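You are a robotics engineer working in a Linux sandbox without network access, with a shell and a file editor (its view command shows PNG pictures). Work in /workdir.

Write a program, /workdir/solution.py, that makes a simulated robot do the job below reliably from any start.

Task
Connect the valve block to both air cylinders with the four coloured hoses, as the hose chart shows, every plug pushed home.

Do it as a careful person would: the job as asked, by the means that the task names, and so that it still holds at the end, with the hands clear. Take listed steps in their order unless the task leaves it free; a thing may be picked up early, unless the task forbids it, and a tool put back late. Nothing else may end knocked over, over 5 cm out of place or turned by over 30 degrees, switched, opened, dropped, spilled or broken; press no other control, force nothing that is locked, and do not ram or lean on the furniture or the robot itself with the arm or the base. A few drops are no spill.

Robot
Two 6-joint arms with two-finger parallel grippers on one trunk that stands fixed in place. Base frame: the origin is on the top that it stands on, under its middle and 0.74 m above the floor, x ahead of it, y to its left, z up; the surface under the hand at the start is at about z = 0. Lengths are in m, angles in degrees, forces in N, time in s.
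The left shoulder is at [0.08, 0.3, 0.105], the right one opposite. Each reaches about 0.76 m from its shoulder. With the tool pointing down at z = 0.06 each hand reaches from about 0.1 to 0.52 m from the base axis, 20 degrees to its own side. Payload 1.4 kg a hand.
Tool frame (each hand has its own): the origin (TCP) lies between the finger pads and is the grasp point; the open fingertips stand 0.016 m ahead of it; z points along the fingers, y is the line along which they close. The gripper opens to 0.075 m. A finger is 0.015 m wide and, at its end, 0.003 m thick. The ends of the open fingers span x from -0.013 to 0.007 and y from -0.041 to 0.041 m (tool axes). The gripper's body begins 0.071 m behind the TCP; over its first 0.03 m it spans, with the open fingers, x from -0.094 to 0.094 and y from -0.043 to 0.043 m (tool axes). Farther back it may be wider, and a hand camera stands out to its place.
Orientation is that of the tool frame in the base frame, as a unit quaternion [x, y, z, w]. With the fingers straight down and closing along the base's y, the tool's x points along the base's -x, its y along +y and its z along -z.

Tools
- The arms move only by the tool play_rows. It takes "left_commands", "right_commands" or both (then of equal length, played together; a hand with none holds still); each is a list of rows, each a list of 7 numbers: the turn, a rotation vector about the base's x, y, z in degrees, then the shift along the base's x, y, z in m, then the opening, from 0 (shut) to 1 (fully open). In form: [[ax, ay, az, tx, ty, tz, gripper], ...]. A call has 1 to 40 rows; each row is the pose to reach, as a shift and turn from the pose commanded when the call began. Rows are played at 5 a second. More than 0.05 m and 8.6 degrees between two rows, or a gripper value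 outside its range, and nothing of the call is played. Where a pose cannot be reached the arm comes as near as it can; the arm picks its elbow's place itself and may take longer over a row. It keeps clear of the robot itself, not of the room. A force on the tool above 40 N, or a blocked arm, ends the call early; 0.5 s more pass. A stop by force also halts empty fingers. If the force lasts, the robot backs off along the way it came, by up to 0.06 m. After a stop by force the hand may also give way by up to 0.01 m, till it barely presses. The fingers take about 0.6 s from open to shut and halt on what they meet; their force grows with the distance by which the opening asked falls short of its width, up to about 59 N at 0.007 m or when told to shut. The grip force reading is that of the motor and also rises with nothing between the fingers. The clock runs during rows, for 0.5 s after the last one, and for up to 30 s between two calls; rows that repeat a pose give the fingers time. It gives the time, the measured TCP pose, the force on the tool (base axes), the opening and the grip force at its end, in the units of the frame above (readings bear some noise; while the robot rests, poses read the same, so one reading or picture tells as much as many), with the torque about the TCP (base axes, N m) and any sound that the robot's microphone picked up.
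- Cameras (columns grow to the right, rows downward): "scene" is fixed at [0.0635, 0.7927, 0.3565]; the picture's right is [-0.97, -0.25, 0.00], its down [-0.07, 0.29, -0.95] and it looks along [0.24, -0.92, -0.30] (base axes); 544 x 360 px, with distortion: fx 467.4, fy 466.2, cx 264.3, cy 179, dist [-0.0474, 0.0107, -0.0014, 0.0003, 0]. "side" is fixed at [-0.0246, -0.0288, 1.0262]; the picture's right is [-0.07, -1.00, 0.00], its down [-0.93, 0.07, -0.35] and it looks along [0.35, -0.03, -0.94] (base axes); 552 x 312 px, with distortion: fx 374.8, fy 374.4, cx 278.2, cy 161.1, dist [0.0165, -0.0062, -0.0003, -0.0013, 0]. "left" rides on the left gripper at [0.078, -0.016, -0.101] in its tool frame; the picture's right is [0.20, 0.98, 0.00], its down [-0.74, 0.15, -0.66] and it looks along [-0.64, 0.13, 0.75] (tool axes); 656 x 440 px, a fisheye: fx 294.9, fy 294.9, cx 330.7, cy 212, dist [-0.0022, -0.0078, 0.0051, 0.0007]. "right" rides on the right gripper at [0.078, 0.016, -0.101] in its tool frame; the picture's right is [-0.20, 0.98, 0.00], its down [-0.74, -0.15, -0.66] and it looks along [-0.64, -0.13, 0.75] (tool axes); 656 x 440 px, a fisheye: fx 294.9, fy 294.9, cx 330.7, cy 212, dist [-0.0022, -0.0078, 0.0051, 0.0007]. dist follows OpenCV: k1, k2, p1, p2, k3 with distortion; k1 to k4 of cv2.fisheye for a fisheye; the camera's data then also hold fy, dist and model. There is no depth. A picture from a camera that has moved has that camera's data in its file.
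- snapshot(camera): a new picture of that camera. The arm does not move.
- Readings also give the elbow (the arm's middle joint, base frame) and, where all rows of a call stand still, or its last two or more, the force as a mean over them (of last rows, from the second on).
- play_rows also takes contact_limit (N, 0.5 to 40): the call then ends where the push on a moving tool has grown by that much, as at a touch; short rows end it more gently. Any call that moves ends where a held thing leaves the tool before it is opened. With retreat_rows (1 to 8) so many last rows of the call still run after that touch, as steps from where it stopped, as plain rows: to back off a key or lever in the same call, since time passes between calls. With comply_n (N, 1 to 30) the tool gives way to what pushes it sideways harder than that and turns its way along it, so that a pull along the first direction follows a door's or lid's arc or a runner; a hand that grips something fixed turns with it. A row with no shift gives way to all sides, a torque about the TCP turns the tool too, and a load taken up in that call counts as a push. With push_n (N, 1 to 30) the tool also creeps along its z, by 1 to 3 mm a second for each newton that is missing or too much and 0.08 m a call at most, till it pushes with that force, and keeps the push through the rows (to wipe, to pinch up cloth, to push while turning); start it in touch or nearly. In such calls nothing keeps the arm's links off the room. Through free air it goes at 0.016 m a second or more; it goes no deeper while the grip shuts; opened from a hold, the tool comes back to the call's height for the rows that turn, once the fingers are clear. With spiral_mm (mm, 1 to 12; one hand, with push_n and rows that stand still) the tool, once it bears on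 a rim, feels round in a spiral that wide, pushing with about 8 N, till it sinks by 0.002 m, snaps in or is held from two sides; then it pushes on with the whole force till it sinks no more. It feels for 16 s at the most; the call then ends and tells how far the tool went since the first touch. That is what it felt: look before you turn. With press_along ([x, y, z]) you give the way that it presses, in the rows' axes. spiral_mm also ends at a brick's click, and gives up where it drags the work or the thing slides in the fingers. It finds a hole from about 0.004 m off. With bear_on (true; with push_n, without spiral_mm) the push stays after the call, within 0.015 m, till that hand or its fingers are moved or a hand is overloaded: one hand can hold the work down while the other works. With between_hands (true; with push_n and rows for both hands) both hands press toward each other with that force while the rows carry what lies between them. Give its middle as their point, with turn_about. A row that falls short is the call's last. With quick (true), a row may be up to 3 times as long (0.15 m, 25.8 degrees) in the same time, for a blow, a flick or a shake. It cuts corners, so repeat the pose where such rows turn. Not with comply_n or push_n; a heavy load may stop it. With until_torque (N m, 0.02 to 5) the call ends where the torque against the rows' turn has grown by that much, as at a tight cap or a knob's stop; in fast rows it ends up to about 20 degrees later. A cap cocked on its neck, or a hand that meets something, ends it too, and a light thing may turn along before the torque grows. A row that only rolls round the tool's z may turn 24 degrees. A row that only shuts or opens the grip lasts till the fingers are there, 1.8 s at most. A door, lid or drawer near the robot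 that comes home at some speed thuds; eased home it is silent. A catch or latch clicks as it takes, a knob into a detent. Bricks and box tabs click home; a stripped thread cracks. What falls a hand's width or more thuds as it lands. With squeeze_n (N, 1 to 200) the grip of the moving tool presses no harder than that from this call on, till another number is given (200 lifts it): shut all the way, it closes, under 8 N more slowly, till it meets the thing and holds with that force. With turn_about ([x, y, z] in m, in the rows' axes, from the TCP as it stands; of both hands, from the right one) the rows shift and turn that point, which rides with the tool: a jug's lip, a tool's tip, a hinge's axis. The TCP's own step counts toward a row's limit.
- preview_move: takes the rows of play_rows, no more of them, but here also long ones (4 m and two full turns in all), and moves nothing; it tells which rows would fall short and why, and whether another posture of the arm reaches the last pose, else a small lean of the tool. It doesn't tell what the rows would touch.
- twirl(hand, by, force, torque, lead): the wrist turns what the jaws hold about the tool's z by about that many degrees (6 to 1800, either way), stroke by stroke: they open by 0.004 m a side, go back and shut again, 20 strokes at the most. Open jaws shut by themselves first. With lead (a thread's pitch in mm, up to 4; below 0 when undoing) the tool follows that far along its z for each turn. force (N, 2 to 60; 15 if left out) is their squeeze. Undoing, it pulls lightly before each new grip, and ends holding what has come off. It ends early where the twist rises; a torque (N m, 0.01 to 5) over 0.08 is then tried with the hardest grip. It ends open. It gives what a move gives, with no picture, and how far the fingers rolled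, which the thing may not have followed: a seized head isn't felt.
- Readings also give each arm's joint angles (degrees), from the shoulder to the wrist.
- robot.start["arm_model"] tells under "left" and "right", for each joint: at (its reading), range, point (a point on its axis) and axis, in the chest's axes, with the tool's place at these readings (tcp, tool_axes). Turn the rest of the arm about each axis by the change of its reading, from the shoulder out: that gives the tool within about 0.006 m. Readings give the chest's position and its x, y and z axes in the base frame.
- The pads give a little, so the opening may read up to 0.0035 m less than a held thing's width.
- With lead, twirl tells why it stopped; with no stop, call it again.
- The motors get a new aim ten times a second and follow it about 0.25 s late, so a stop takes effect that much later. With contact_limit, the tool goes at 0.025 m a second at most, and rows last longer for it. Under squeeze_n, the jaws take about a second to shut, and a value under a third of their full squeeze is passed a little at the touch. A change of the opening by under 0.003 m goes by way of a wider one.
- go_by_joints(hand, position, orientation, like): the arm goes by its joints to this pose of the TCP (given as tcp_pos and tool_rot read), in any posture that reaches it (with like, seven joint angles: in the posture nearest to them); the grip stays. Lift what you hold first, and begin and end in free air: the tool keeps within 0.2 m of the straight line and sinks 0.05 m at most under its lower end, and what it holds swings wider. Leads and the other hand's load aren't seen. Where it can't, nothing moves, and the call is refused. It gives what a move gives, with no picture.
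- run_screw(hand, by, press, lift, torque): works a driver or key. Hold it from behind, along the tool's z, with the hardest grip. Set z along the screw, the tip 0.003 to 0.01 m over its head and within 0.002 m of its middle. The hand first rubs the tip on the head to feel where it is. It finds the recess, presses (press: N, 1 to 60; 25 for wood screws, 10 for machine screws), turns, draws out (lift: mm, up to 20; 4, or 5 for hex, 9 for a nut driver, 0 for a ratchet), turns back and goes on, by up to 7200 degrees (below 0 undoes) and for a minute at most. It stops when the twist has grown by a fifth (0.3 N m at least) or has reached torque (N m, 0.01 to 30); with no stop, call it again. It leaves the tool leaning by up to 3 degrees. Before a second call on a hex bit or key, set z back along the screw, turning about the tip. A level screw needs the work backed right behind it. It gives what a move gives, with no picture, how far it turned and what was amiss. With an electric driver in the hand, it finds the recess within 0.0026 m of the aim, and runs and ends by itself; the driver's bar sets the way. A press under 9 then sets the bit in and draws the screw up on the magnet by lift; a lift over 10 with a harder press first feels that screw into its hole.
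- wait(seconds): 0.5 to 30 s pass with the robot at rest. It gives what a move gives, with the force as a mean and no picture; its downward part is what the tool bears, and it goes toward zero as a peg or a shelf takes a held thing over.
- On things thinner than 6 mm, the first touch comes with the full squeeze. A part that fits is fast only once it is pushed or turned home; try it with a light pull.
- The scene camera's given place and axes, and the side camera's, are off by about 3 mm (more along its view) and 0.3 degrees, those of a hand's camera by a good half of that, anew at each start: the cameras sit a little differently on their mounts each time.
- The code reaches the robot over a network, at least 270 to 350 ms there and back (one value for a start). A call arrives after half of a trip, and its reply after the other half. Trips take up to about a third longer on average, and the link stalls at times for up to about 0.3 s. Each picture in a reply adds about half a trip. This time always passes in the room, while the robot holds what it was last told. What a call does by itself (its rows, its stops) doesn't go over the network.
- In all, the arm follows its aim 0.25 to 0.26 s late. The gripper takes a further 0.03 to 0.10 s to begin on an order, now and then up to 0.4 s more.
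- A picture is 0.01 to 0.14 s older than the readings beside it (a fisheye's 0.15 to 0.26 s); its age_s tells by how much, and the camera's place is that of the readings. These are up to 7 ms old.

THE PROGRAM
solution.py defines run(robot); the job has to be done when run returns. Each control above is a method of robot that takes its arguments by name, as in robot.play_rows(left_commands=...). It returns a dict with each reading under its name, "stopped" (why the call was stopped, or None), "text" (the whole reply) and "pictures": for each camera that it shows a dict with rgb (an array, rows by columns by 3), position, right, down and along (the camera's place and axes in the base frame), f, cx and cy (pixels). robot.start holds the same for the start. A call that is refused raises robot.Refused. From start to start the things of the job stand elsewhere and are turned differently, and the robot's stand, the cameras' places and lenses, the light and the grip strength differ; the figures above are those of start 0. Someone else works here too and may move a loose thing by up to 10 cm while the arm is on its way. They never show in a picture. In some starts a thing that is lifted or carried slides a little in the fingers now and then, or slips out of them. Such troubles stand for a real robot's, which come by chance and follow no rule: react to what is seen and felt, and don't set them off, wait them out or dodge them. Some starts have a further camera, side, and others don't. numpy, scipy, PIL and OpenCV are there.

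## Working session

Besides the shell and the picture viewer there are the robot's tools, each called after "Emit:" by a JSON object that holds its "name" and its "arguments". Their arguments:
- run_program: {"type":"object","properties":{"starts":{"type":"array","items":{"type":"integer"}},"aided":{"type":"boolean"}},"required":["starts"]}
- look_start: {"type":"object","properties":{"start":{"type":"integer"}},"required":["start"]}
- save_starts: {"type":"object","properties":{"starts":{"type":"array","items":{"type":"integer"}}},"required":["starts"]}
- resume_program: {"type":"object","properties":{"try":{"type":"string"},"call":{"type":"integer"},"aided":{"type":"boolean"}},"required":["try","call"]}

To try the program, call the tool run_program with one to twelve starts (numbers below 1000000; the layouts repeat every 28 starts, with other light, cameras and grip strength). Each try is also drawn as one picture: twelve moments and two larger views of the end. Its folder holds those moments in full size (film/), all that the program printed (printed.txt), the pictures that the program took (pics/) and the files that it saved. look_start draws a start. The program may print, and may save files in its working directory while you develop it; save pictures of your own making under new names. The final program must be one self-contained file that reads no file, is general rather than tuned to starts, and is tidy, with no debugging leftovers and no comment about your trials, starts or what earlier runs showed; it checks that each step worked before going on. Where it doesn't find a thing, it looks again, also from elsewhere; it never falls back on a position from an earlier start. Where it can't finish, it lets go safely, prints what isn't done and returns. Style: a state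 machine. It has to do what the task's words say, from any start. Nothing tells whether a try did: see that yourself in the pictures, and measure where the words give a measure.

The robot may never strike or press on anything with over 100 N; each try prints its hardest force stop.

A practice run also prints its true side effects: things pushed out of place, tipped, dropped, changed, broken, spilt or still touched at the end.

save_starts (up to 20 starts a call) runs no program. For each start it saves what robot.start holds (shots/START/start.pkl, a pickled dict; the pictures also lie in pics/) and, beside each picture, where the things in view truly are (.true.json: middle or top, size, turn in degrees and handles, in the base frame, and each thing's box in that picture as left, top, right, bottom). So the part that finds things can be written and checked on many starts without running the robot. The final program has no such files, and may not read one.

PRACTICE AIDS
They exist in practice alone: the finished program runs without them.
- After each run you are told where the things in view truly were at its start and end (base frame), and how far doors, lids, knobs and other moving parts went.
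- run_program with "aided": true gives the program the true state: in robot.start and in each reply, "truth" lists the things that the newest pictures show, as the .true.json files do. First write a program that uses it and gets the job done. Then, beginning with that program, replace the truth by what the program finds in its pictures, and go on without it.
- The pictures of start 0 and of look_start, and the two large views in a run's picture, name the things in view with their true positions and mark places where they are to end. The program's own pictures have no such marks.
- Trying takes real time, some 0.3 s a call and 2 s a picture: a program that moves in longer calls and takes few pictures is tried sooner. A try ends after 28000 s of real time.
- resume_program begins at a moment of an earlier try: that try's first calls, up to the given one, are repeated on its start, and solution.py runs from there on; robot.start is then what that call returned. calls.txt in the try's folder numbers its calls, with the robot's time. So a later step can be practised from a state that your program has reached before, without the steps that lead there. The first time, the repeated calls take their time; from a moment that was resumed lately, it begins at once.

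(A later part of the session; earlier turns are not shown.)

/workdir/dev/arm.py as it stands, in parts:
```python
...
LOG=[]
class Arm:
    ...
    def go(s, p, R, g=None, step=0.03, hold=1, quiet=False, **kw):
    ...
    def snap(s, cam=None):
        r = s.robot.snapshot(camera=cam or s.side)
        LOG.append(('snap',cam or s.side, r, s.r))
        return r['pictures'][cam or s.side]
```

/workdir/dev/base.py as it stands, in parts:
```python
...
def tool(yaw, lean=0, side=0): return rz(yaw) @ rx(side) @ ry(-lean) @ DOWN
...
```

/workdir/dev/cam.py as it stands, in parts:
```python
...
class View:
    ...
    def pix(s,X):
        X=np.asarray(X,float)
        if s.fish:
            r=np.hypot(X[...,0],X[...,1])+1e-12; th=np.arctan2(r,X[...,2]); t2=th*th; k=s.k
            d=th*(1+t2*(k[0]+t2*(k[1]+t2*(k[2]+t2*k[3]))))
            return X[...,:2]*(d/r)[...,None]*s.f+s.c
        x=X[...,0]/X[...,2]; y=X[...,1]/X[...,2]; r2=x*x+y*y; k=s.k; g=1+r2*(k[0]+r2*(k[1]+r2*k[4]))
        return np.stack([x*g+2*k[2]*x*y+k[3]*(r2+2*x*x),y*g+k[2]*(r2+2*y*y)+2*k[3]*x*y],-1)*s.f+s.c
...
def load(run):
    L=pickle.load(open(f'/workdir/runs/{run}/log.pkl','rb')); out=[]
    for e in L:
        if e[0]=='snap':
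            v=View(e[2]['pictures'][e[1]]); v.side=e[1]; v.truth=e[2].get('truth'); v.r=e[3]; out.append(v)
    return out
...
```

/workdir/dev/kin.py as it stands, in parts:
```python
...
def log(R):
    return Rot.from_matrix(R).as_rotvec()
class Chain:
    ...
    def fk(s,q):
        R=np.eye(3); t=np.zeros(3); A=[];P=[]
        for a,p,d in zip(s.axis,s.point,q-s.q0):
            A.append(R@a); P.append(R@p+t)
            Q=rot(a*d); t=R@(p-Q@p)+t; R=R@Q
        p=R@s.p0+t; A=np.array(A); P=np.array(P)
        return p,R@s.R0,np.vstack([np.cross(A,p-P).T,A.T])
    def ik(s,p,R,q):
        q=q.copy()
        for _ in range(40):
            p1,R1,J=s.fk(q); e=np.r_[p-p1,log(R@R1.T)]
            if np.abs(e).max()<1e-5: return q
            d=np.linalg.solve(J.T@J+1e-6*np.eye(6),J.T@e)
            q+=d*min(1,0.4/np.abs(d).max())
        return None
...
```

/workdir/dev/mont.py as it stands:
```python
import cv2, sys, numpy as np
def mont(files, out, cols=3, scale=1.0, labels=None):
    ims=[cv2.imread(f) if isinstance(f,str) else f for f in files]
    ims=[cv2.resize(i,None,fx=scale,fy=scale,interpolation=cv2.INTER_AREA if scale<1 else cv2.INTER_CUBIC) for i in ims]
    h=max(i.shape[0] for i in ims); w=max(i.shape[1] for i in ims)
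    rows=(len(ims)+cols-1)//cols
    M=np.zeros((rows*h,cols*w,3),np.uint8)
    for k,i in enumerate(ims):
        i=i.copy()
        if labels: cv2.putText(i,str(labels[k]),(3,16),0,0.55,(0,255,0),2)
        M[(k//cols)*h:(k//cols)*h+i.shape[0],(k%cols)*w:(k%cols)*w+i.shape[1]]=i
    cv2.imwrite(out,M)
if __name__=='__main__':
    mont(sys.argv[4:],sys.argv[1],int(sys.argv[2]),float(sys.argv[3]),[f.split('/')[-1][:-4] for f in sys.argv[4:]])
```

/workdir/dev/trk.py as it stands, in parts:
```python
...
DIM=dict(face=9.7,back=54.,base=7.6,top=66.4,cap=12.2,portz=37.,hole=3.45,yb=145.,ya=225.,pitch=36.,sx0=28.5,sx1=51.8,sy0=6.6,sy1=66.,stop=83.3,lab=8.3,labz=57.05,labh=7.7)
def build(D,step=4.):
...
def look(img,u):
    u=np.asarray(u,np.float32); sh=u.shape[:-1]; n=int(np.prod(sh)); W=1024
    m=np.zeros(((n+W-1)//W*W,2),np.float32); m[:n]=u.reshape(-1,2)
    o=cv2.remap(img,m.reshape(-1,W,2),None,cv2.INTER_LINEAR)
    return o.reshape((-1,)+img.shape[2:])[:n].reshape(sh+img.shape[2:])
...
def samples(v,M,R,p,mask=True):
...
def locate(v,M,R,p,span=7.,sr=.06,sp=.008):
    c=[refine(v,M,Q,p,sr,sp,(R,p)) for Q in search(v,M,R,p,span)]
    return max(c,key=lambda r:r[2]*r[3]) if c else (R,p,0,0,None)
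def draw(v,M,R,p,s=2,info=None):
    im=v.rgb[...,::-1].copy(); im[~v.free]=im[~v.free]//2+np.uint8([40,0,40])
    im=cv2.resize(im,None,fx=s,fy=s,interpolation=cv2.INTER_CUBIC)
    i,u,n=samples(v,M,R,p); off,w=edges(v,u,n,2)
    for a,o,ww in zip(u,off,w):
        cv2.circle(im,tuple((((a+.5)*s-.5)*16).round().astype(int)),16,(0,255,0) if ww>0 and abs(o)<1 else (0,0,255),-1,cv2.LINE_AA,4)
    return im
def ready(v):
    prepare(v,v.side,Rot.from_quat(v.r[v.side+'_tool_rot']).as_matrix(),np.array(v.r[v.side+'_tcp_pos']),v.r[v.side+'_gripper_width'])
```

```bash
cd /workdir/dev; cat > t4.py <<'E'
import pickle
from kin import *
np.set_printoptions(suppress=True,linewidth=220)
L=pickle.load(open('../runs/004_start0/log.pkl','rb'))
st=pickle.load(open('../shots/0/start.pkl','rb')); C={s:Chain(st,s) for s in('left','right')}
for s in C:
    T=[];E=[]
    for e in L:
        if e[0]=='move' and e[1]==s:
            r=e[4]; c=C[s]; q=c.ik(np.array(r[s+'_tcp_pos']),Rot.from_quat(r[s+'_tool_rot']).as_matrix(),e[2])
            J=c.fk(q)[2]; T.append(J.T@np.r_[r[s+'_ft_force'],r[s+'_moment']]); E.append(q-e[2])
            print(T[-1].round(2),np.degrees(E[-1]).round(2))
    T=np.array(T);E=np.array(E)
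    print(s,[np.polyfit(E[:,j],T[:,j],1).round(1) for j in range(6)])
E
python3 t4.py
```

```text
[ 0.19 -0.21 -0.83 -0.49 -0.12  0.06] [ 0.93  0.52 -0.28  0.19  0.98  0.98]
[ 0.07  0.51  1.08  0.41 -0.09 -0.07] [ 0.81 -0.82  1.07 -0.63 -0.35  0.3 ]
[-0.09  0.44  1.36  0.95  0.05 -0.11] [ 0.16 -0.82  0.63  0.89 -0.38 -0.17]
[-0.08  0.39  1.02  0.65  0.09 -0.07] [ 0.23 -0.96  0.88 -0.44  0.64 -0.19]
[ 0.34  0.38  1.45  1.18 -0.2   0.05] [ 0.08 -0.87  0.76  0.65 -0.35  0.39]
[-0.31  0.31  1.25  1.    0.09 -0.02] [-0.11 -0.94  0.62  0.81  0.25  0.45]
[ 0.26 -0.37 -0.64 -0.32 -0.07 -0.05] [-0.22 -0.56  0.1   0.99 -0.68 -0.6 ]
[-0.42  0.95  2.26  1.64  0.06 -0.21] [-0.1  -0.84  0.65  0.25 -0.71 -0.38]
[ 0.32  0.4  -0.46 -0.77 -0.14  0.14] [ 0.05  0.94  0.87 -0.89  0.61  0.65]
[-0.4  -0.51 -0.89 -0.54  0.17  0.  ] [-0.05  0.23 -0.38  0.6  -0.74 -0.34]
[ 0.18  0.34  0.03 -0.11 -0.03  0.1 ] [ 0.17  0.96 -0.65  0.74  0.67  0.42]
[-0.14  0.77  1.18  0.27  0.02 -0.04] [-0.06  0.28  0.83 -0.67 -0.74 -0.61]
left [array([13.6, -0. ]), array([-7.6,  0.3]), array([69.9,  0.1]), array([13. ,  0.3]), array([-2.5, -0. ]), array([ 6.9, -0. ])]
[ 0.24 -0.42 -1.56 -0.81 -0.22 -0.01] [ 0.03  0.6  -0.35  0.53 -0.5  -0.23]
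[-0.14  0.28  1.15  0.69  0.07 -0.11] [-0.27 -0.49  0.89 -0.78 -0.61 -0.29]
[ 0.01  0.53  1.23  0.72 -0.04 -0.14] [-0.45 -0.78  0.71  0.42 -0.46 -0.68]
[ 0.39  0.63  1.41  0.9  -0.14 -0.05] [ 0.37 -0.39  0.4   0.82  0.76  0.47]
[-0.09 -0.87 -2.33 -1.44  0.01  0.08] [ 0.45  0.66 -0.26  0.58  0.64  0.3 ]
[-0.26  0.53  1.41  0.95  0.07 -0.17] [ 0.34 -0.6   0.53  0.65 -0.48 -0.24]
[-0.19  0.04  1.01  0.84  0.05 -0.11] [-0.18 -0.87  0.92 -0.69 -0.69 -0.35]
[ 0.01  0.54  1.32  0.92 -0.08 -0.12] [-0.21 -0.91  0.91 -0.76 -0.73 -0.42]
[-0.84  0.32  0.75  0.46  0.22 -0.15] [-0.22  0.58  0.2  -0.11 -0.69 -0.19]
[-0.04  0.86  2.15  1.66  0.08 -0.15] [ 0.41 -0.78  0.74 -0.67  0.63  0.59]
[ 0.13 -0.01 -1.02 -0.81 -0.04  0.  ] [ 0.15  1.12 -0.96  0.92  0.46  0.04]
[-0.52  1.08  1.9   1.3   0.08 -0.27] [-0.29 -0.73  0.4  -0.4  -0.72 -0.35]
[ 0.29  0.09 -0.09 -0.14 -0.13  0.03] [ 0.13  0.91 -0.51  0.49  0.46 -0.02]
[-0.08  0.24  0.26 -0.1   0.06 -0.02] [ 0.07  0.57  0.87 -0.9  -0.84 -0.61]
right [array([23.8, -0.1]), array([-24.6,   0.2]), array([92.3,  0. ]), array([-36.5,   0.4]), array([-3.5, -0. ]), array([ 4.2, -0.1])]
```

```bash
cd /workdir; cat > solution.py <<'E'
import sys; sys.path.insert(0,'/workdir/dev')
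from arm import *
np.set_printoptions(suppress=True,linewidth=200)
def run(robot):
    L, R = Arm(robot,'left'), Arm(robot,'right')
    L.go([0.24,0.34,0.18],tool(0,15),g=0.1,quiet=True)
    for p,yaw,lean in [([0.24,-0.30,0.18],10,15),([0.22,-0.13,0.17],10,12),([0.24,-0.02,0.15],0,20)]:
        if R.go(p,tool(yaw,lean),g=0.1,quiet=True): R.snap()
    R.go([0.24,-0.34,0.18],tool(0,15),quiet=True)
    for p,yaw,lean in [([0.22,0.26,0.18],-10,12),([0.22,0.12,0.17],-10,12)]:
        if L.go(p,tool(yaw,lean),quiet=True): L.snap()
    pickle.dump(LOG,open('log.pkl','wb'))
E
```

```text
(no output)
```

Emit:
{"name": "run_program", "arguments": {"starts": [1,3,4,6,8,10,12,14,16,17,21,22], "aided": true}}

```text
start 1: the program ran to its end; ended at 18 s after 12 calls; force stops 0; side effects: none; picture: runs/005_start1/film.png
truly, at the start (base frame, m): yellow air hose middle [0.175, 0.202, 0.003]; yellow hose plug middle [0.279, 0.245, 0.008], turned -88.0 degrees; yellow hose plug middle [0.281, 0.165, 0.008], turned -88.0 degrees; blue air hose middle [0.156, -0.039, 0.003]; blue hose plug middle [0.261, 0.004, 0.008], turned -89.0 degrees; blue hose plug middle [0.262, -0.079, 0.008], turned -90.0 degrees; black air hose middle [0.246, 0.036, 0.003]; black hose plug middle [0.357, 0.057, 0.008], turned -100.0 degrees; black hose plug middle [0.343, -0.022, 0.008], turned -100.0 degrees; red air hose middle [0.17, -0.218, 0.003]; red hose plug middle [0.254, -0.142, 0.008], turned -69.0 degrees; red hose plug middle [0.283, -0.217, 0.008], turned -69.0 degrees; small yellow cylinder middle [0.31, 0.385, 0.035], turned -83.0 degrees; small yellow cylinder middle [0.385, 0.475, 0.035], turned -88.0 degrees; small yellow cylinder middle [0.215,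 0.385, 0.035], turned -96.0 degrees; small yellow cylinder middle [0.29, 0.475, 0.035], turned -93.0 degrees
truly, at the end (base frame, m): yellow air hose middle [0.175, 0.202, 0.003]; yellow hose plug middle [0.279, 0.245, 0.008], turned -88.0 degrees; yellow hose plug middle [0.281, 0.165, 0.008], turned -88.0 degrees; blue air hose middle [0.156, -0.039, 0.003]; blue hose plug middle [0.261, 0.004, 0.008], turned -89.0 degrees; blue hose plug middle [0.262, -0.079, 0.008], turned -90.0 degrees; black air hose middle [0.246, 0.036, 0.003]; black hose plug middle [0.357, 0.057, 0.008], turned -100.0 degrees; black hose plug middle [0.343, -0.022, 0.008], turned -100.0 degrees; red air hose middle [0.17, -0.218, 0.003]; red hose plug middle [0.254, -0.142, 0.008], turned -69.0 degrees; red hose plug middle [0.283, -0.217, 0.008], turned -69.0 degrees; small yellow cylinder middle [0.215, 0.385, 0.035], turned -96.0 degrees; small yellow cylinder middle [0.31, 0.385, 0.035], turned -83.0 degrees; hose chart middle [0.567, 0.034, 0.133], turned -91.0 degrees; small yellow cylinder middle [0.195, 0.475, 0.035], turned -86.0 degrees

start 3: the program ran to its end; ended at 19 s after 12 calls; force stops 0; side effects: none; picture: runs/005_start3/film.png
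truly, at the start (base frame, m): yellow air hose middle [0.176, 0.265, 0.003]; yellow hose plug middle [0.289, 0.273, 0.008], turned -107.0 degrees; yellow hose plug middle [0.266, 0.197, 0.008], turned -107.0 degrees; blue air hose middle [0.199, 0.099, 0.003]; blue hose plug middle [0.308, 0.121, 0.008], turned -99.0 degrees; blue hose plug middle [0.297, 0.034, 0.008], turned -104.0 degrees; black air hose middle [0.252, 0.021, 0.004]; black hose plug middle [0.362, 0.039, 0.007], turned -105.0 degrees; black hose plug middle [0.348, -0.041, 0.007], turned -100.0 degrees; red air hose middle [0.226, -0.27, 0.003]; red hose plug middle [0.306, -0.191, 0.008], turned -66.0 degrees; red hose plug middle [0.338, -0.264, 0.008], turned -66.0 degrees; small yellow cylinder middle [0.31, 0.385, 0.035], turned -83.0 degrees; small yellow cylinder middle [0.385, 0.475, 0.035], turned -88.0 degrees; small yellow cylinder middle [0.215, 0.385, 0.035], turned -96.0 degrees; small yellow cylinder middle [0.29, 0.475, 0.035], turned -93.0 degrees
truly, at the end (base frame, m): yellow air hose middle [0.176, 0.265, 0.003]; yellow hose plug middle [0.289, 0.273, 0.008], turned -107.0 degrees; yellow hose plug middle [0.266, 0.197, 0.008], turned -107.0 degrees; blue air hose middle [0.199, 0.099, 0.003]; blue hose plug middle [0.308, 0.121, 0.008], turned -99.0 degrees; blue hose plug middle [0.297, 0.034, 0.008], turned -104.0 degrees; black air hose middle [0.252, 0.021, 0.004]; black hose plug middle [0.362, 0.039, 0.007], turned -105.0 degrees; black hose plug middle [0.348, -0.041, 0.007], turned -100.0 degrees; red air hose middle [0.226, -0.27, 0.003]; red hose plug middle [0.306, -0.191, 0.008], turned -66.0 degrees; red hose plug middle [0.338, -0.264, 0.008], turned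 -66.0 degrees; small yellow cylinder middle [0.215, 0.385, 0.035], turned -96.0 degrees; small yellow cylinder middle [0.31, 0.385, 0.035], turned -83.0 degrees; small yellow cylinder middle [0.195, 0.475, 0.035], turned -86.0 degrees; small yellow cylinder middle [0.29, 0.475, 0.035], turned -93.0 degrees

start 4: the program ran to its end; ended at 17 s after 12 calls; force stops 0; side effects: none; picture: runs/005_start4/film.png
truly, at the start (base frame, m): yellow air hose middle [0.345, 0.31, 0.004]; yellow hose plug middle [0.457, 0.293, 0.008], turned -120.0 degrees; yellow hose plug middle [0.417, 0.223, 0.008], turned -120.0 degrees; blue air hose middle [0.397, 0.204, 0.003]; blue hose plug middle [0.491, 0.142, 0.008], turned -144.0 degrees; blue hose plug middle [0.426, 0.095, 0.008], turned -144.0 degrees; black air hose middle [0.252, 0.079, 0.003]; black hose plug middle [0.364, 0.062, 0.008], turned -120.0 degrees; black hose plug middle [0.324, -0.008, 0.008], turned -120.0 degrees; red air hose middle [0.167, 0.058, 0.005]; red hose plug middle [0.277, 0.034, 0.007], turned -122.0 degrees; red hose plug middle [0.234, -0.032, 0.007], turned -123.0 degrees; small yellow cylinder middle [0.566, 0.403, 0.035], turned -141.0 degrees; small yellow cylinder middle [0.633, 0.336, 0.035], turned -128.0 degrees; small yellow cylinder middle [0.615, 0.481, 0.035], turned -131.0 degrees; small yellow cylinder middle [0.682, 0.414, 0.035], turned -138.0 degrees
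truly, at the end (base frame, m): yellow air hose middle [0.345, 0.31, 0.004]; yellow hose plug middle [0.457, 0.293, 0.008], turned -120.0 degrees; yellow hose plug middle [0.417, 0.223, 0.008], turned -120.0 degrees; blue air hose middle [0.397, 0.204, 0.003]; blue hose plug middle [0.491, 0.142, 0.008], turned -144.0 degrees; blue hose plug middle [0.426, 0.095, 0.008], turned -144.0 degrees; black air hose middle [0.252, 0.079, 0.003]; black hose plug middle [0.364, 0.062, 0.008], turned -120.0 degrees; black hose plug middle [0.324, -0.008, 0.008], turned -120.0 degrees; red air hose middle [0.167, 0.058, 0.005]; red hose plug middle [0.277, 0.034, 0.007], turned -122.0 degrees; red hose plug middle [0.234, -0.032, 0.007], turned -123.0 degrees; hose chart middle [0.584, -0.086, 0.133], turned -134.0 degrees

start 6: the program ran to its end; ended at 18 s after 12 calls; force stops 0; side effects: none; picture: runs/005_start6/film.png
truly, at the start (base frame, m): yellow air hose middle [0.243, 0.146, 0.003]; yellow hose plug middle [0.357, 0.159, 0.008], turned -104.0 degrees; yellow hose plug middle [0.333, 0.082, 0.008], turned -102.0 degrees; blue air hose middle [0.219, 0.08, 0.004]; blue hose plug middle [0.325, 0.119, 0.007], turned -90.0 degrees; blue hose plug middle [0.325, 0.039, 0.007], turned -90.0 degrees; black air hose middle [0.242, -0.035, 0.003]; black hose plug middle [0.354, -0.04, 0.008], turned -113.0 degrees; black hose plug middle [0.323, -0.113, 0.008], turned -113.0 degrees; red air hose middle [0.233, -0.225, 0.003]; red hose plug middle [0.327, -0.163, 0.008], turned -77.0 degrees; red hose plug middle [0.345, -0.241, 0.008], turned -77.0 degrees; small yellow cylinder middle [0.31, 0.385, 0.035], turned -83.0 degrees; small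 yellow cylinder middle [0.385, 0.475, 0.035], turned -88.0 degrees; small yellow cylinder middle [0.215, 0.385, 0.035], turned -96.0 degrees; small yellow cylinder middle [0.29, 0.475, 0.035], turned -93.0 degrees
truly, at the end (base frame, m): yellow air hose middle [0.243, 0.146, 0.003]; yellow hose plug middle [0.357, 0.159, 0.008], turned -104.0 degrees; yellow hose plug middle [0.333, 0.082, 0.008], turned -102.0 degrees; blue air hose middle [0.219, 0.08, 0.004]; blue hose plug middle [0.325, 0.119, 0.007], turned -90.0 degrees; blue hose plug middle [0.325, 0.039, 0.007], turned -90.0 degrees; black air hose middle [0.242, -0.035, 0.003]; black hose plug middle [0.354, -0.04, 0.008], turned -113.0 degrees; black hose plug middle [0.323, -0.113, 0.008], turned -113.0 degrees; red air hose middle [0.233, -0.225, 0.003]; red hose plug middle [0.327, -0.163, 0.008], turned -77.0 degrees; red hose plug middle [0.345, -0.241, 0.008], turned -77.0 degrees; small yellow cylinder middle [0.215, 0.385, 0.035], turned -96.0 degrees; small yellow cylinder middle [0.31, 0.385, 0.035], turned -83.0 degrees; hose chart middle [0.571, 0.034, 0.133], turned -89.0 degrees; small yellow cylinder middle [0.195, 0.475, 0.035], turned -86.0 degrees

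start 8: the program ran to its end; ended at 19 s after 12 calls; force stops 0; side effects: none; picture: runs/005_start8/film.png
truly, at the start (base frame, m): yellow air hose middle [0.137, 0.09, 0.003]; yellow hose plug middle [0.229, 0.156, 0.008], turned -76.0 degrees; yellow hose plug middle [0.249, 0.079, 0.008], turned -75.0 degrees; blue air hose middle [0.226, 0.098, 0.003]; blue hose plug middle [0.338, 0.101, 0.008], turned -109.0 degrees; blue hose plug middle [0.312, 0.025, 0.008], turned -109.0 degrees; black air hose middle [0.171, -0.031, 0.003]; black hose plug middle [0.282, -0.016, 0.008], turned -104.0 degrees; black hose plug middle [0.266, -0.094, 0.008], turned -100.0 degrees; red air hose middle [0.1, -0.095, 0.005]; red hose plug middle [0.215, -0.054, 0.007], turned -88.0 degrees; red hose plug middle [0.193, -0.153, 0.007], turned -95.0 degrees; small yellow cylinder middle [0.31, 0.385, 0.035], turned -83.0 degrees; small yellow cylinder middle [0.385, 0.475, 0.035], turned -88.0 degrees; small yellow cylinder middle [0.215, 0.385, 0.035], turned -96.0 degrees; small yellow cylinder middle [0.29, 0.475, 0.035], turned -93.0 degrees
truly, at the end (base frame, m): yellow air hose middle [0.137, 0.09, 0.003]; yellow hose plug middle [0.229, 0.156, 0.008], turned -76.0 degrees; yellow hose plug middle [0.249, 0.079, 0.008], turned -75.0 degrees; blue air hose middle [0.226, 0.098, 0.003]; blue hose plug middle [0.338, 0.101, 0.008], turned -109.0 degrees; blue hose plug middle [0.312, 0.025, 0.008], turned -109.0 degrees; black air hose middle [0.171, -0.031, 0.003]; black hose plug middle [0.282, -0.016, 0.008], turned -104.0 degrees; black hose plug middle [0.266, -0.094, 0.008], turned -100.0 degrees; red air hose middle [0.1,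 -0.095, 0.005]; red hose plug middle [0.215, -0.054, 0.007], turned -88.0 degrees; red hose plug middle [0.193, -0.153, 0.007], turned -95.0 degrees; small yellow cylinder middle [0.215, 0.385, 0.035], turned -96.0 degrees; small yellow cylinder middle [0.31, 0.385, 0.035], turned -83.0 degrees; hose chart middle [0.559, 0.006, 0.133], turned -90.0 degrees; small yellow cylinder middle [0.195, 0.475, 0.035], turned -86.0 degrees

start 10: the program ran to its end; ended at 18 s after 12 calls; force stops 0; side effects: none; picture: runs/005_start10/film.png
truly, at the start (base frame, m): yellow air hose middle [0.349, 0.287, 0.004]; yellow hose plug middle [0.462, 0.283, 0.008], turned -113.0 degrees; yellow hose plug middle [0.431, 0.209, 0.008], turned -112.0 degrees; blue air hose middle [0.432, 0.21, 0.003]; blue hose plug middle [0.534, 0.163, 0.008], turned -136.0 degrees; blue hose plug middle [0.477, 0.107, 0.008], turned -136.0 degrees; black air hose middle [0.299, 0.19, 0.003]; black hose plug middle [0.389, 0.122, 0.008], turned -148.0 degrees; black hose plug middle [0.321, 0.08, 0.008], turned -148.0 degrees; red air hose middle [0.091, -0.105, 0.003]; red hose plug middle [0.201, -0.082, 0.008], turned -99.0 degrees; red hose plug middle [0.188, -0.161, 0.008], turned -99.0 degrees; small yellow cylinder middle [0.566, 0.403, 0.035], turned -141.0 degrees; small yellow cylinder middle [0.633, 0.336, 0.035], turned -128.0 degrees; hose chart middle [0.548, -0.116, 0.133], turned -135.0 degrees; small yellow cylinder middle [0.615, 0.481, 0.035], turned -131.0 degrees
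truly, at the end (base frame, m): yellow air hose middle [0.349, 0.287, 0.004]; yellow hose plug middle [0.462, 0.283, 0.008], turned -113.0 degrees; yellow hose plug middle [0.431, 0.209, 0.008], turned -112.0 degrees; blue air hose middle [0.432, 0.21, 0.003]; blue hose plug middle [0.534, 0.163, 0.008], turned -136.0 degrees; blue hose plug middle [0.477, 0.107, 0.008], turned -136.0 degrees; black air hose middle [0.299, 0.19, 0.003]; black hose plug middle [0.389, 0.122, 0.008], turned -148.0 degrees; black hose plug middle [0.321, 0.08, 0.008], turned -148.0 degrees; red air hose middle [0.091, -0.105, 0.003]; red hose plug middle [0.201, -0.082, 0.008], turned -99.0 degrees; red hose plug middle [0.188, -0.161, 0.008], turned -99.0 degrees; hose chart middle [0.548, -0.116, 0.133], turned -135.0 degrees

start 12: the program ran to its end; ended at 18 s after 12 calls; force stops 0; side effects: none; picture: runs/005_start12/film.png
truly, at the start (base frame, m): yellow air hose middle [0.173, 0.234, 0.003]; yellow hose plug middle [0.233, 0.329, 0.008], turned -53.0 degrees; yellow hose plug middle [0.281, 0.265, 0.008], turned -53.0 degrees; blue air hose middle [0.238, 0.114, 0.003]; blue hose plug middle [0.308, 0.203, 0.008], turned -61.0 degrees; blue hose plug middle [0.348, 0.134, 0.008], turned -57.0 degrees; black air hose middle [0.23, 0.079, 0.005]; black hose plug middle [0.345, 0.07, 0.008], turned -115.0 degrees; black hose plug middle [0.307, 0.001, 0.007], turned -110.0 degrees; red air hose middle [0.222, -0.116, 0.003]; red hose plug middle [0.334, -0.104, 0.008], turned -105.0 degrees; red hose plug middle [0.314, -0.181, 0.008], turned -105.0 degrees; hose chart middle [0.564, 0.188, 0.133], turned -90.0 degrees; small yellow cylinder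 middle [0.31, 0.485, 0.035], turned -83.0 degrees; small yellow cylinder middle [0.215, 0.485, 0.035], turned -96.0 degrees; small yellow cylinder middle [0.385, 0.575, 0.035], turned -88.0 degrees
truly, at the end (base frame, m): yellow air hose middle [0.173, 0.234, 0.003]; yellow hose plug middle [0.233, 0.329, 0.008], turned -53.0 degrees; yellow hose plug middle [0.281, 0.265, 0.008], turned -53.0 degrees; blue air hose middle [0.238, 0.114, 0.003]; blue hose plug middle [0.308, 0.203, 0.008], turned -61.0 degrees; blue hose plug middle [0.348, 0.134, 0.008], turned -57.0 degrees; black air hose middle [0.23, 0.079, 0.005]; black hose plug middle [0.345, 0.07, 0.008], turned -115.0 degrees; black hose plug middle [0.307, 0.001, 0.007], turned -110.0 degrees; red air hose middle [0.222, -0.116, 0.003]; red hose plug middle [0.334, -0.104, 0.008], turned -105.0 degrees; red hose plug middle [0.314, -0.181, 0.008], turned -105.0 degrees; hose chart middle [0.564, 0.188, 0.133], turned -90.0 degrees; small yellow cylinder middle [0.215, 0.485, 0.035], turned -96.0 degrees; small yellow cylinder middle [0.31, 0.485, 0.035], turned -83.0 degrees

start 14: the program ran to its end; ended at 19 s after 12 calls; force stops 0; side effects: none; picture: runs/005_start14/film.png
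truly, at the start (base frame, m): yellow air hose middle [0.224, 0.133, 0.003]; yellow hose plug middle [0.337, 0.137, 0.008], turned -109.0 degrees; yellow hose plug middle [0.311, 0.062, 0.008], turned -109.0 degrees; blue air hose middle [0.221, 0.002, 0.003]; blue hose plug middle [0.333, 0.015, 0.008], turned -104.0 degrees; blue hose plug middle [0.313, -0.063, 0.008], turned -104.0 degrees; black air hose middle [0.293, -0.187, 0.003]; black hose plug middle [0.38, -0.115, 0.008], turned -71.0 degrees; black hose plug middle [0.406, -0.191, 0.008], turned -71.0 degrees; red air hose middle [0.202, -0.329, 0.003]; red hose plug middle [0.295, -0.265, 0.008], turned -76.0 degrees; red hose plug middle [0.313, -0.343, 0.008], turned -76.0 degrees; small yellow cylinder middle [0.36, 0.285, 0.035], turned -83.0 degrees; small yellow cylinder middle [0.435, 0.375, 0.035], turned -88.0 degrees; small yellow cylinder middle [0.34, 0.375, 0.035], turned -93.0 degrees; small yellow cylinder middle [0.265, 0.285, 0.035], turned -96.0 degrees
truly, at the end (base frame, m): yellow air hose middle [0.224, 0.133, 0.003]; yellow hose plug middle [0.337, 0.137, 0.008], turned -109.0 degrees; yellow hose plug middle [0.311, 0.062, 0.008], turned -109.0 degrees; blue air hose middle [0.221, 0.002, 0.003]; blue hose plug middle [0.333, 0.015, 0.008], turned -104.0 degrees; blue hose plug middle [0.313, -0.063, 0.008], turned -104.0 degrees; black air hose middle [0.293, -0.187, 0.003]; black hose plug middle [0.38, -0.115, 0.008], turned -71.0 degrees; black hose plug middle [0.406, -0.191, 0.008], turned -71.0 degrees; red air hose middle [0.202, -0.329, 0.003]; red hose plug middle [0.295, -0.265, 0.008], turned -76.0 degrees; red hose plug middle [0.313, -0.343, 0.008], turned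 -76.0 degrees; small yellow cylinder middle [0.265, 0.285, 0.035], turned -96.0 degrees; small yellow cylinder middle [0.36, 0.285, 0.035], turned -83.0 degrees; small yellow cylinder middle [0.245, 0.375, 0.035], turned -86.0 degrees; small yellow cylinder middle [0.34, 0.375, 0.035], turned -93.0 degrees

start 16: the program ran to its end; ended at 19 s after 12 calls; force stops 0; side effects: none; picture: runs/005_start16/film.png
truly, at the start (base frame, m): yellow air hose middle [0.245, 0.204, 0.003]; yellow hose plug middle [0.336, 0.27, 0.008], turned -75.0 degrees; yellow hose plug middle [0.357, 0.192, 0.008], turned -75.0 degrees; blue air hose middle [0.23, -0.063, 0.003]; blue hose plug middle [0.34, -0.037, 0.008], turned -97.0 degrees; blue hose plug middle [0.33, -0.116, 0.008], turned -97.0 degrees; black air hose middle [0.19, -0.107, 0.004]; black hose plug middle [0.299, -0.079, 0.007], turned -97.0 degrees; black hose plug middle [0.291, -0.159, 0.007], turned -96.0 degrees; red air hose middle [0.249, -0.246, 0.003]; red hose plug middle [0.354, -0.205, 0.008], turned -90.0 degrees; red hose plug middle [0.355, -0.285, 0.008], turned -90.0 degrees; small yellow cylinder middle [0.31, 0.335, 0.035], turned -83.0 degrees; small yellow cylinder middle [0.385, 0.425, 0.035], turned -88.0 degrees; small yellow cylinder middle [0.29, 0.425, 0.035], turned -93.0 degrees; small yellow cylinder middle [0.215, 0.335, 0.035], turned -96.0 degrees
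truly, at the end (base frame, m): yellow air hose middle [0.245, 0.204, 0.003]; yellow hose plug middle [0.336, 0.27, 0.008], turned -75.0 degrees; yellow hose plug middle [0.357, 0.192, 0.008], turned -75.0 degrees; blue air hose middle [0.23, -0.063, 0.003]; blue hose plug middle [0.34, -0.037, 0.008], turned -97.0 degrees; blue hose plug middle [0.33, -0.116, 0.008], turned -97.0 degrees; black air hose middle [0.19, -0.107, 0.004]; black hose plug middle [0.299, -0.079, 0.007], turned -97.0 degrees; black hose plug middle [0.291, -0.159, 0.007], turned -96.0 degrees; red air hose middle [0.249, -0.246, 0.003]; red hose plug middle [0.354, -0.205, 0.008], turned -90.0 degrees; red hose plug middle [0.355, -0.285, 0.008], turned -90.0 degrees; small yellow cylinder middle [0.215, 0.335, 0.035], turned -96.0 degrees; small yellow cylinder middle [0.31, 0.335, 0.035], turned -83.0 degrees; small yellow cylinder middle [0.195, 0.425, 0.035], turned -86.0 degrees; small yellow cylinder middle [0.29, 0.425, 0.035], turned -93.0 degrees

start 17: the program ran to its end; ended at 17 s after 12 calls; force stops 0; side effects: none; picture: runs/005_start17/film.png
truly, at the start (base frame, m): yellow air hose middle [0.241, 0.393, 0.003]; yellow hose plug middle [0.353, 0.41, 0.008], turned -102.0 degrees; yellow hose plug middle [0.336, 0.332, 0.008], turned -102.0 degrees; blue air hose middle [0.19, 0.181, 0.003]; blue hose plug middle [0.284, 0.242, 0.008], turned -78.0 degrees; blue hose plug middle [0.301, 0.164, 0.008], turned -78.0 degrees; black air hose middle [0.244, -0.026, 0.003]; black hose plug middle [0.322, 0.054, 0.008], turned -65.0 degrees; black hose plug middle [0.356, -0.018, 0.008], turned -65.0 degrees; red air hose middle [0.163, -0.065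, 0.004]; red hose plug middle [0.221, 0.032, 0.008], turned -51.0 degrees; red hose plug middle [0.27, -0.029, 0.008], turned -53.0 degrees; small yellow cylinder middle [0.31, 0.485, 0.035], turned -83.0 degrees; hose chart middle [0.579, 0.125, 0.133], turned -88.0 degrees; small yellow cylinder middle [0.215, 0.485, 0.035], turned -96.0 degrees; small yellow cylinder middle [0.385, 0.575, 0.035], turned -88.0 degrees
truly, at the end (base frame, m): yellow air hose middle [0.241, 0.393, 0.003]; yellow hose plug middle [0.353, 0.41, 0.008], turned -102.0 degrees; yellow hose plug middle [0.336, 0.332, 0.008], turned -102.0 degrees; blue air hose middle [0.19, 0.181, 0.003]; blue hose plug middle [0.284, 0.242, 0.008], turned -78.0 degrees; blue hose plug middle [0.301, 0.164, 0.008], turned -78.0 degrees; black air hose middle [0.244, -0.026, 0.003]; black hose plug middle [0.322, 0.054, 0.008], turned -65.0 degrees; black hose plug middle [0.356, -0.018, 0.008], turned -65.0 degrees; red air hose middle [0.163, -0.065, 0.004]; red hose plug middle [0.221, 0.032, 0.008], turned -51.0 degrees; red hose plug middle [0.27, -0.029, 0.008], turned -53.0 degrees; hose chart middle [0.579, 0.125, 0.133], turned -88.0 degrees; small yellow cylinder middle [0.215, 0.485, 0.035], turned -96.0 degrees; small yellow cylinder middle [0.31, 0.485, 0.035], turned -83.0 degrees

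start 21: the program ran to its end; ended at 18 s after 12 calls; force stops 0; side effects: none; picture: runs/005_start21/film.png
truly, at the start (base frame, m): yellow air hose middle [0.184, 0.259, 0.003]; yellow hose plug middle [0.297, 0.266, 0.008], turned -107.0 degrees; yellow hose plug middle [0.273, 0.19, 0.008], turned -107.0 degrees; blue air hose middle [0.162, -0.069, 0.004]; blue hose plug middle [0.237, 0.011, 0.007], turned -64.0 degrees; blue hose plug middle [0.278, -0.061, 0.007], turned -70.0 degrees; black air hose middle [0.239, -0.041, 0.005]; black hose plug middle [0.336, 0.021, 0.008], turned -81.0 degrees; black hose plug middle [0.349, -0.058, 0.008], turned -81.0 degrees; red air hose middle [0.113, -0.093, 0.003]; red hose plug middle [0.217, -0.052, 0.008], turned -86.0 degrees; red hose plug middle [0.219, -0.128, 0.008], turned -88.0 degrees; small yellow cylinder middle [0.31, 0.385, 0.035], turned -83.0 degrees; small yellow cylinder middle [0.385, 0.475, 0.035], turned -88.0 degrees; small yellow cylinder middle [0.215, 0.385, 0.035], turned -96.0 degrees; small yellow cylinder middle [0.29, 0.475, 0.035], turned -93.0 degrees
truly, at the end (base frame, m): yellow air hose middle [0.184, 0.259, 0.003]; yellow hose plug middle [0.297, 0.266, 0.008], turned -107.0 degrees; yellow hose plug middle [0.273, 0.19, 0.008], turned -107.0 degrees; blue air hose middle [0.162, -0.069, 0.004]; blue hose plug middle [0.237, 0.011, 0.007], turned -64.0 degrees; blue hose plug middle [0.278, -0.061, 0.007], turned -70.0 degrees; black air hose middle [0.239, -0.041, 0.005]; black hose plug middle [0.336, 0.021, 0.008], turned -81.0 degrees; black hose plug middle [0.349, -0.058, 0.008], turned -81.0 degrees; red air hose middle [0.113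, -0.093, 0.003]; red hose plug middle [0.217, -0.052, 0.008], turned -86.0 degrees; red hose plug middle [0.219, -0.128, 0.008], turned -88.0 degrees; small yellow cylinder middle [0.215, 0.385, 0.035], turned -96.0 degrees; small yellow cylinder middle [0.31, 0.385, 0.035], turned -83.0 degrees; hose chart middle [0.581, 0.049, 0.133], turned -91.0 degrees; small yellow cylinder middle [0.195, 0.475, 0.035], turned -86.0 degrees

start 22: the program ran to its end; ended at 19 s after 12 calls; force stops 0; side effects: none; picture: runs/005_start22/film.png
truly, at the start (base frame, m): yellow air hose middle [0.187, 0.197, 0.003]; yellow hose plug middle [0.299, 0.187, 0.008], turned -116.0 degrees; yellow hose plug middle [0.264, 0.115, 0.008], turned -116.0 degrees; blue air hose middle [0.247, -0.083, 0.005]; blue hose plug middle [0.367, -0.083, 0.007], turned -109.0 degrees; blue hose plug middle [0.32, -0.168, 0.007], turned -115.0 degrees; black air hose middle [0.216, -0.164, 0.003]; black hose plug middle [0.32, -0.116, 0.008], turned -88.0 degrees; black hose plug middle [0.323, -0.203, 0.008], turned -89.0 degrees; red air hose middle [0.244, -0.384, 0.003]; red hose plug middle [0.335, -0.317, 0.008], turned -74.0 degrees; red hose plug middle [0.356, -0.394, 0.008], turned -74.0 degrees; small yellow cylinder middle [0.385, 0.375, 0.035], turned -88.0 degrees; small yellow cylinder middle [0.31, 0.285, 0.035], turned -83.0 degrees; small yellow cylinder middle [0.29, 0.375, 0.035], turned -93.0 degrees; small yellow cylinder middle [0.215, 0.285, 0.035], turned -96.0 degrees
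truly, at the end (base frame, m): yellow air hose middle [0.187, 0.197, 0.003]; yellow hose plug middle [0.299, 0.187, 0.008], turned -116.0 degrees; yellow hose plug middle [0.264, 0.115, 0.008], turned -116.0 degrees; blue air hose middle [0.247, -0.083, 0.005]; blue hose plug middle [0.367, -0.083, 0.007], turned -109.0 degrees; blue hose plug middle [0.32, -0.168, 0.007], turned -115.0 degrees; black air hose middle [0.216, -0.164, 0.003]; black hose plug middle [0.32, -0.116, 0.008], turned -88.0 degrees; black hose plug middle [0.323, -0.203, 0.008], turned -89.0 degrees; red air hose middle [0.244, -0.384, 0.003]; red hose plug middle [0.335, -0.317, 0.008], turned -74.0 degrees; red hose plug middle [0.356, -0.394, 0.008], turned -74.0 degrees; small yellow cylinder middle [0.215, 0.285, 0.035], turned -96.0 degrees; small yellow cylinder middle [0.31, 0.285, 0.035], turned -83.0 degrees; small yellow cylinder middle [0.195, 0.375, 0.035], turned -86.0 degrees; small yellow cylinder middle [0.29, 0.375, 0.035], turned -93.0 degrees
```

```bash
cd /workdir/dev; cat > t5.py <<'E'
from trk import *
from mont import mont
import time,glob
np.set_printoptions(suppress=True,linewidth=200)
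M=build(DIM)
def find_plate(v):
    g=v.grad[2.0]*v.free[...,None]; res=[]
    xs=np.arange(.34,.62,.006); ys=np.arange(-.25,.25,.004)
    O=np.stack(np.meshgrid(xs,ys,[0.],indexing='ij'),-1).reshape(-1,3).astype(np.float32)
    for yaw in np.radians(np.arange(-60,60.1,2)):
        Q=rot([0,0,yaw]); R=Q.T@v.R; p=Q.T@(v.p-[.46,0,0])
        i,u,n=samples(v,M,R,p,False); k=np.flatnonzero(M['kind'][i]==0)[::5]
        X=((O-v.p)@v.R).astype(np.float32)[:,None]+(M['P'][i[k]]@R).astype(np.float32)
        sc=np.clip((look(g,v.pix(X))*n[k]).sum(-1),-.03,.08).sum(1)
        j=sc.argmax(); res.append((sc[j],yaw,O[j]))
    res.sort(key=lambda r:-r[0]); c=[]
    for sc,yaw,o in res[:6]:
        Q=rot([0,0,yaw]); r=locate(v,M,Q.T@v.R,Q.T@(v.p-o),5,.06,.03); c.append((r,yaw,o,sc))
    return c
o=[]
for d in sorted(glob.glob('../runs/005_*')):
    V=load(d.split('/')[-1]); v=V[1]; ready(v); t=time.time()
    c=find_plate(v); r,yaw,O,sc=max(c,key=lambda c:c[0][2]*c[0][3])
    print(d,np.degrees(yaw).round(),O.round(3),[(round(x[3],1),int(x[0][2]),round(x[0][3],2)) for x in c].__repr__().replace('np.float64',''),round(time.time()-t,1))
    o.append(draw(v,M,r[0],r[1],1)[:330])
mont(o,'z.png',3,0.9)
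E
python3 t5.py
```

```text
../runs/005_start1 6.0 [0.46  0.046 0.   ] [((1.6), 103, (0.43)), ((1.6), 102, (0.42)), ((1.6), 111, (0.45)), ((1.5), 114, (0.47)), ((1.5), 223, (0.93)), ((1.4), 115, (0.48))] 6.4
../runs/005_start10 -46.0 [ 0.424 -0.018  0.   ] [((1.1), 53, (0.31)), ((1.0), 72, (0.29)), ((1.0), 83, (0.43)), ((1.0), 40, (0.31)), ((1.0), 60, (0.33)), ((0.9), 57, (0.47))] 6.7
../runs/005_start12 0.0 [0.418 0.146 0.   ] [((2.3), 280, (0.91)), ((2.2), 280, (0.91)), ((2.1), 280, (0.91)), ((1.9), 128, (0.42)), ((1.9), 280, (0.91)), ((1.8), 280, (0.91))] 10.3
../runs/005_start14 -4.0 [ 0.454 -0.066  0.   ] [((1.2), 185, (0.9)), ((1.1), 64, (0.24)), ((1.0), 186, (0.91)), ((1.0), 185, (0.9)), ((1.0), 79, (0.25)), ((1.0), 186, (0.91))] 7.3
../runs/005_start16 2.0 [ 0.388 -0.042  0.   ] [((1.6), 247, (0.97)), ((1.6), 247, (0.97)), ((1.5), 247, (0.97)), ((1.5), 133, (0.49)), ((1.4), 247, (0.97)), ((1.3), 247, (0.97))] 6.5
../runs/005_start17 -6.0 [0.382 0.082 0.   ] [((1.8), 265, (0.9)), ((1.8), 265, (0.9)), ((1.6), 265, (0.9)), ((1.4), 265, (0.9)), ((1.4), 265, (0.9)), ((1.3), 130, (0.48))] 6.0
../runs/005_start21 0.0 [ 0.406 -0.002  0.   ] [((1.8), 263, (0.94)), ((1.7), 264, (0.94)), ((1.6), 264, (0.94)), ((1.6), 263, (0.94)), ((1.5), 263, (0.94)), ((1.5), 264, (0.94))] 8.6
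../runs/005_start22 0.0 [ 0.4   -0.114  0.   ] [((1.4), 136, (0.5)), ((1.3), 103, (0.3)), ((1.3), 251, (0.94)), ((1.2), 140, (0.39)), ((1.2), 128, (0.35)), ((1.2), 141, (0.39))] 6.6
../runs/005_start3 0.0 [0.43  0.034 0.   ] [((1.8), 258, (0.96)), ((1.8), 256, (0.95)), ((1.8), 157, (0.59)), ((1.7), 122, (0.47)), ((1.6), 156, (0.58)), ((1.6), 257, (0.96))] 7.3
../runs/005_start4 -44.0 [0.43  0.018 0.   ] [((1.3), 68, (0.32)), ((1.3), 102, (0.45)), ((1.3), 144, (0.67)), ((1.2), 66, (0.37)), ((1.1), 55, (0.31)), ((1.1), 102, (0.45))] 7.3
../runs/005_start6 -2.0 [ 0.406 -0.01   0.   ] [((1.8), 252, (0.9)), ((1.6), 252, (0.9)), ((1.5), 252, (0.9)), ((1.5), 252, (0.9)), ((1.4), 252, (0.9)), ((1.3), 252, (0.9))] 7.2
../runs/005_start8 8.0 [ 0.376 -0.002  0.   ] [((1.6), 151, (0.53)), ((1.4), 255, (0.96)), ((1.3), 152, (0.53)), ((1.2), 99, (0.39)), ((1.2), 95, (0.36)), ((1.2), 151, (0.53))] 9.7
```

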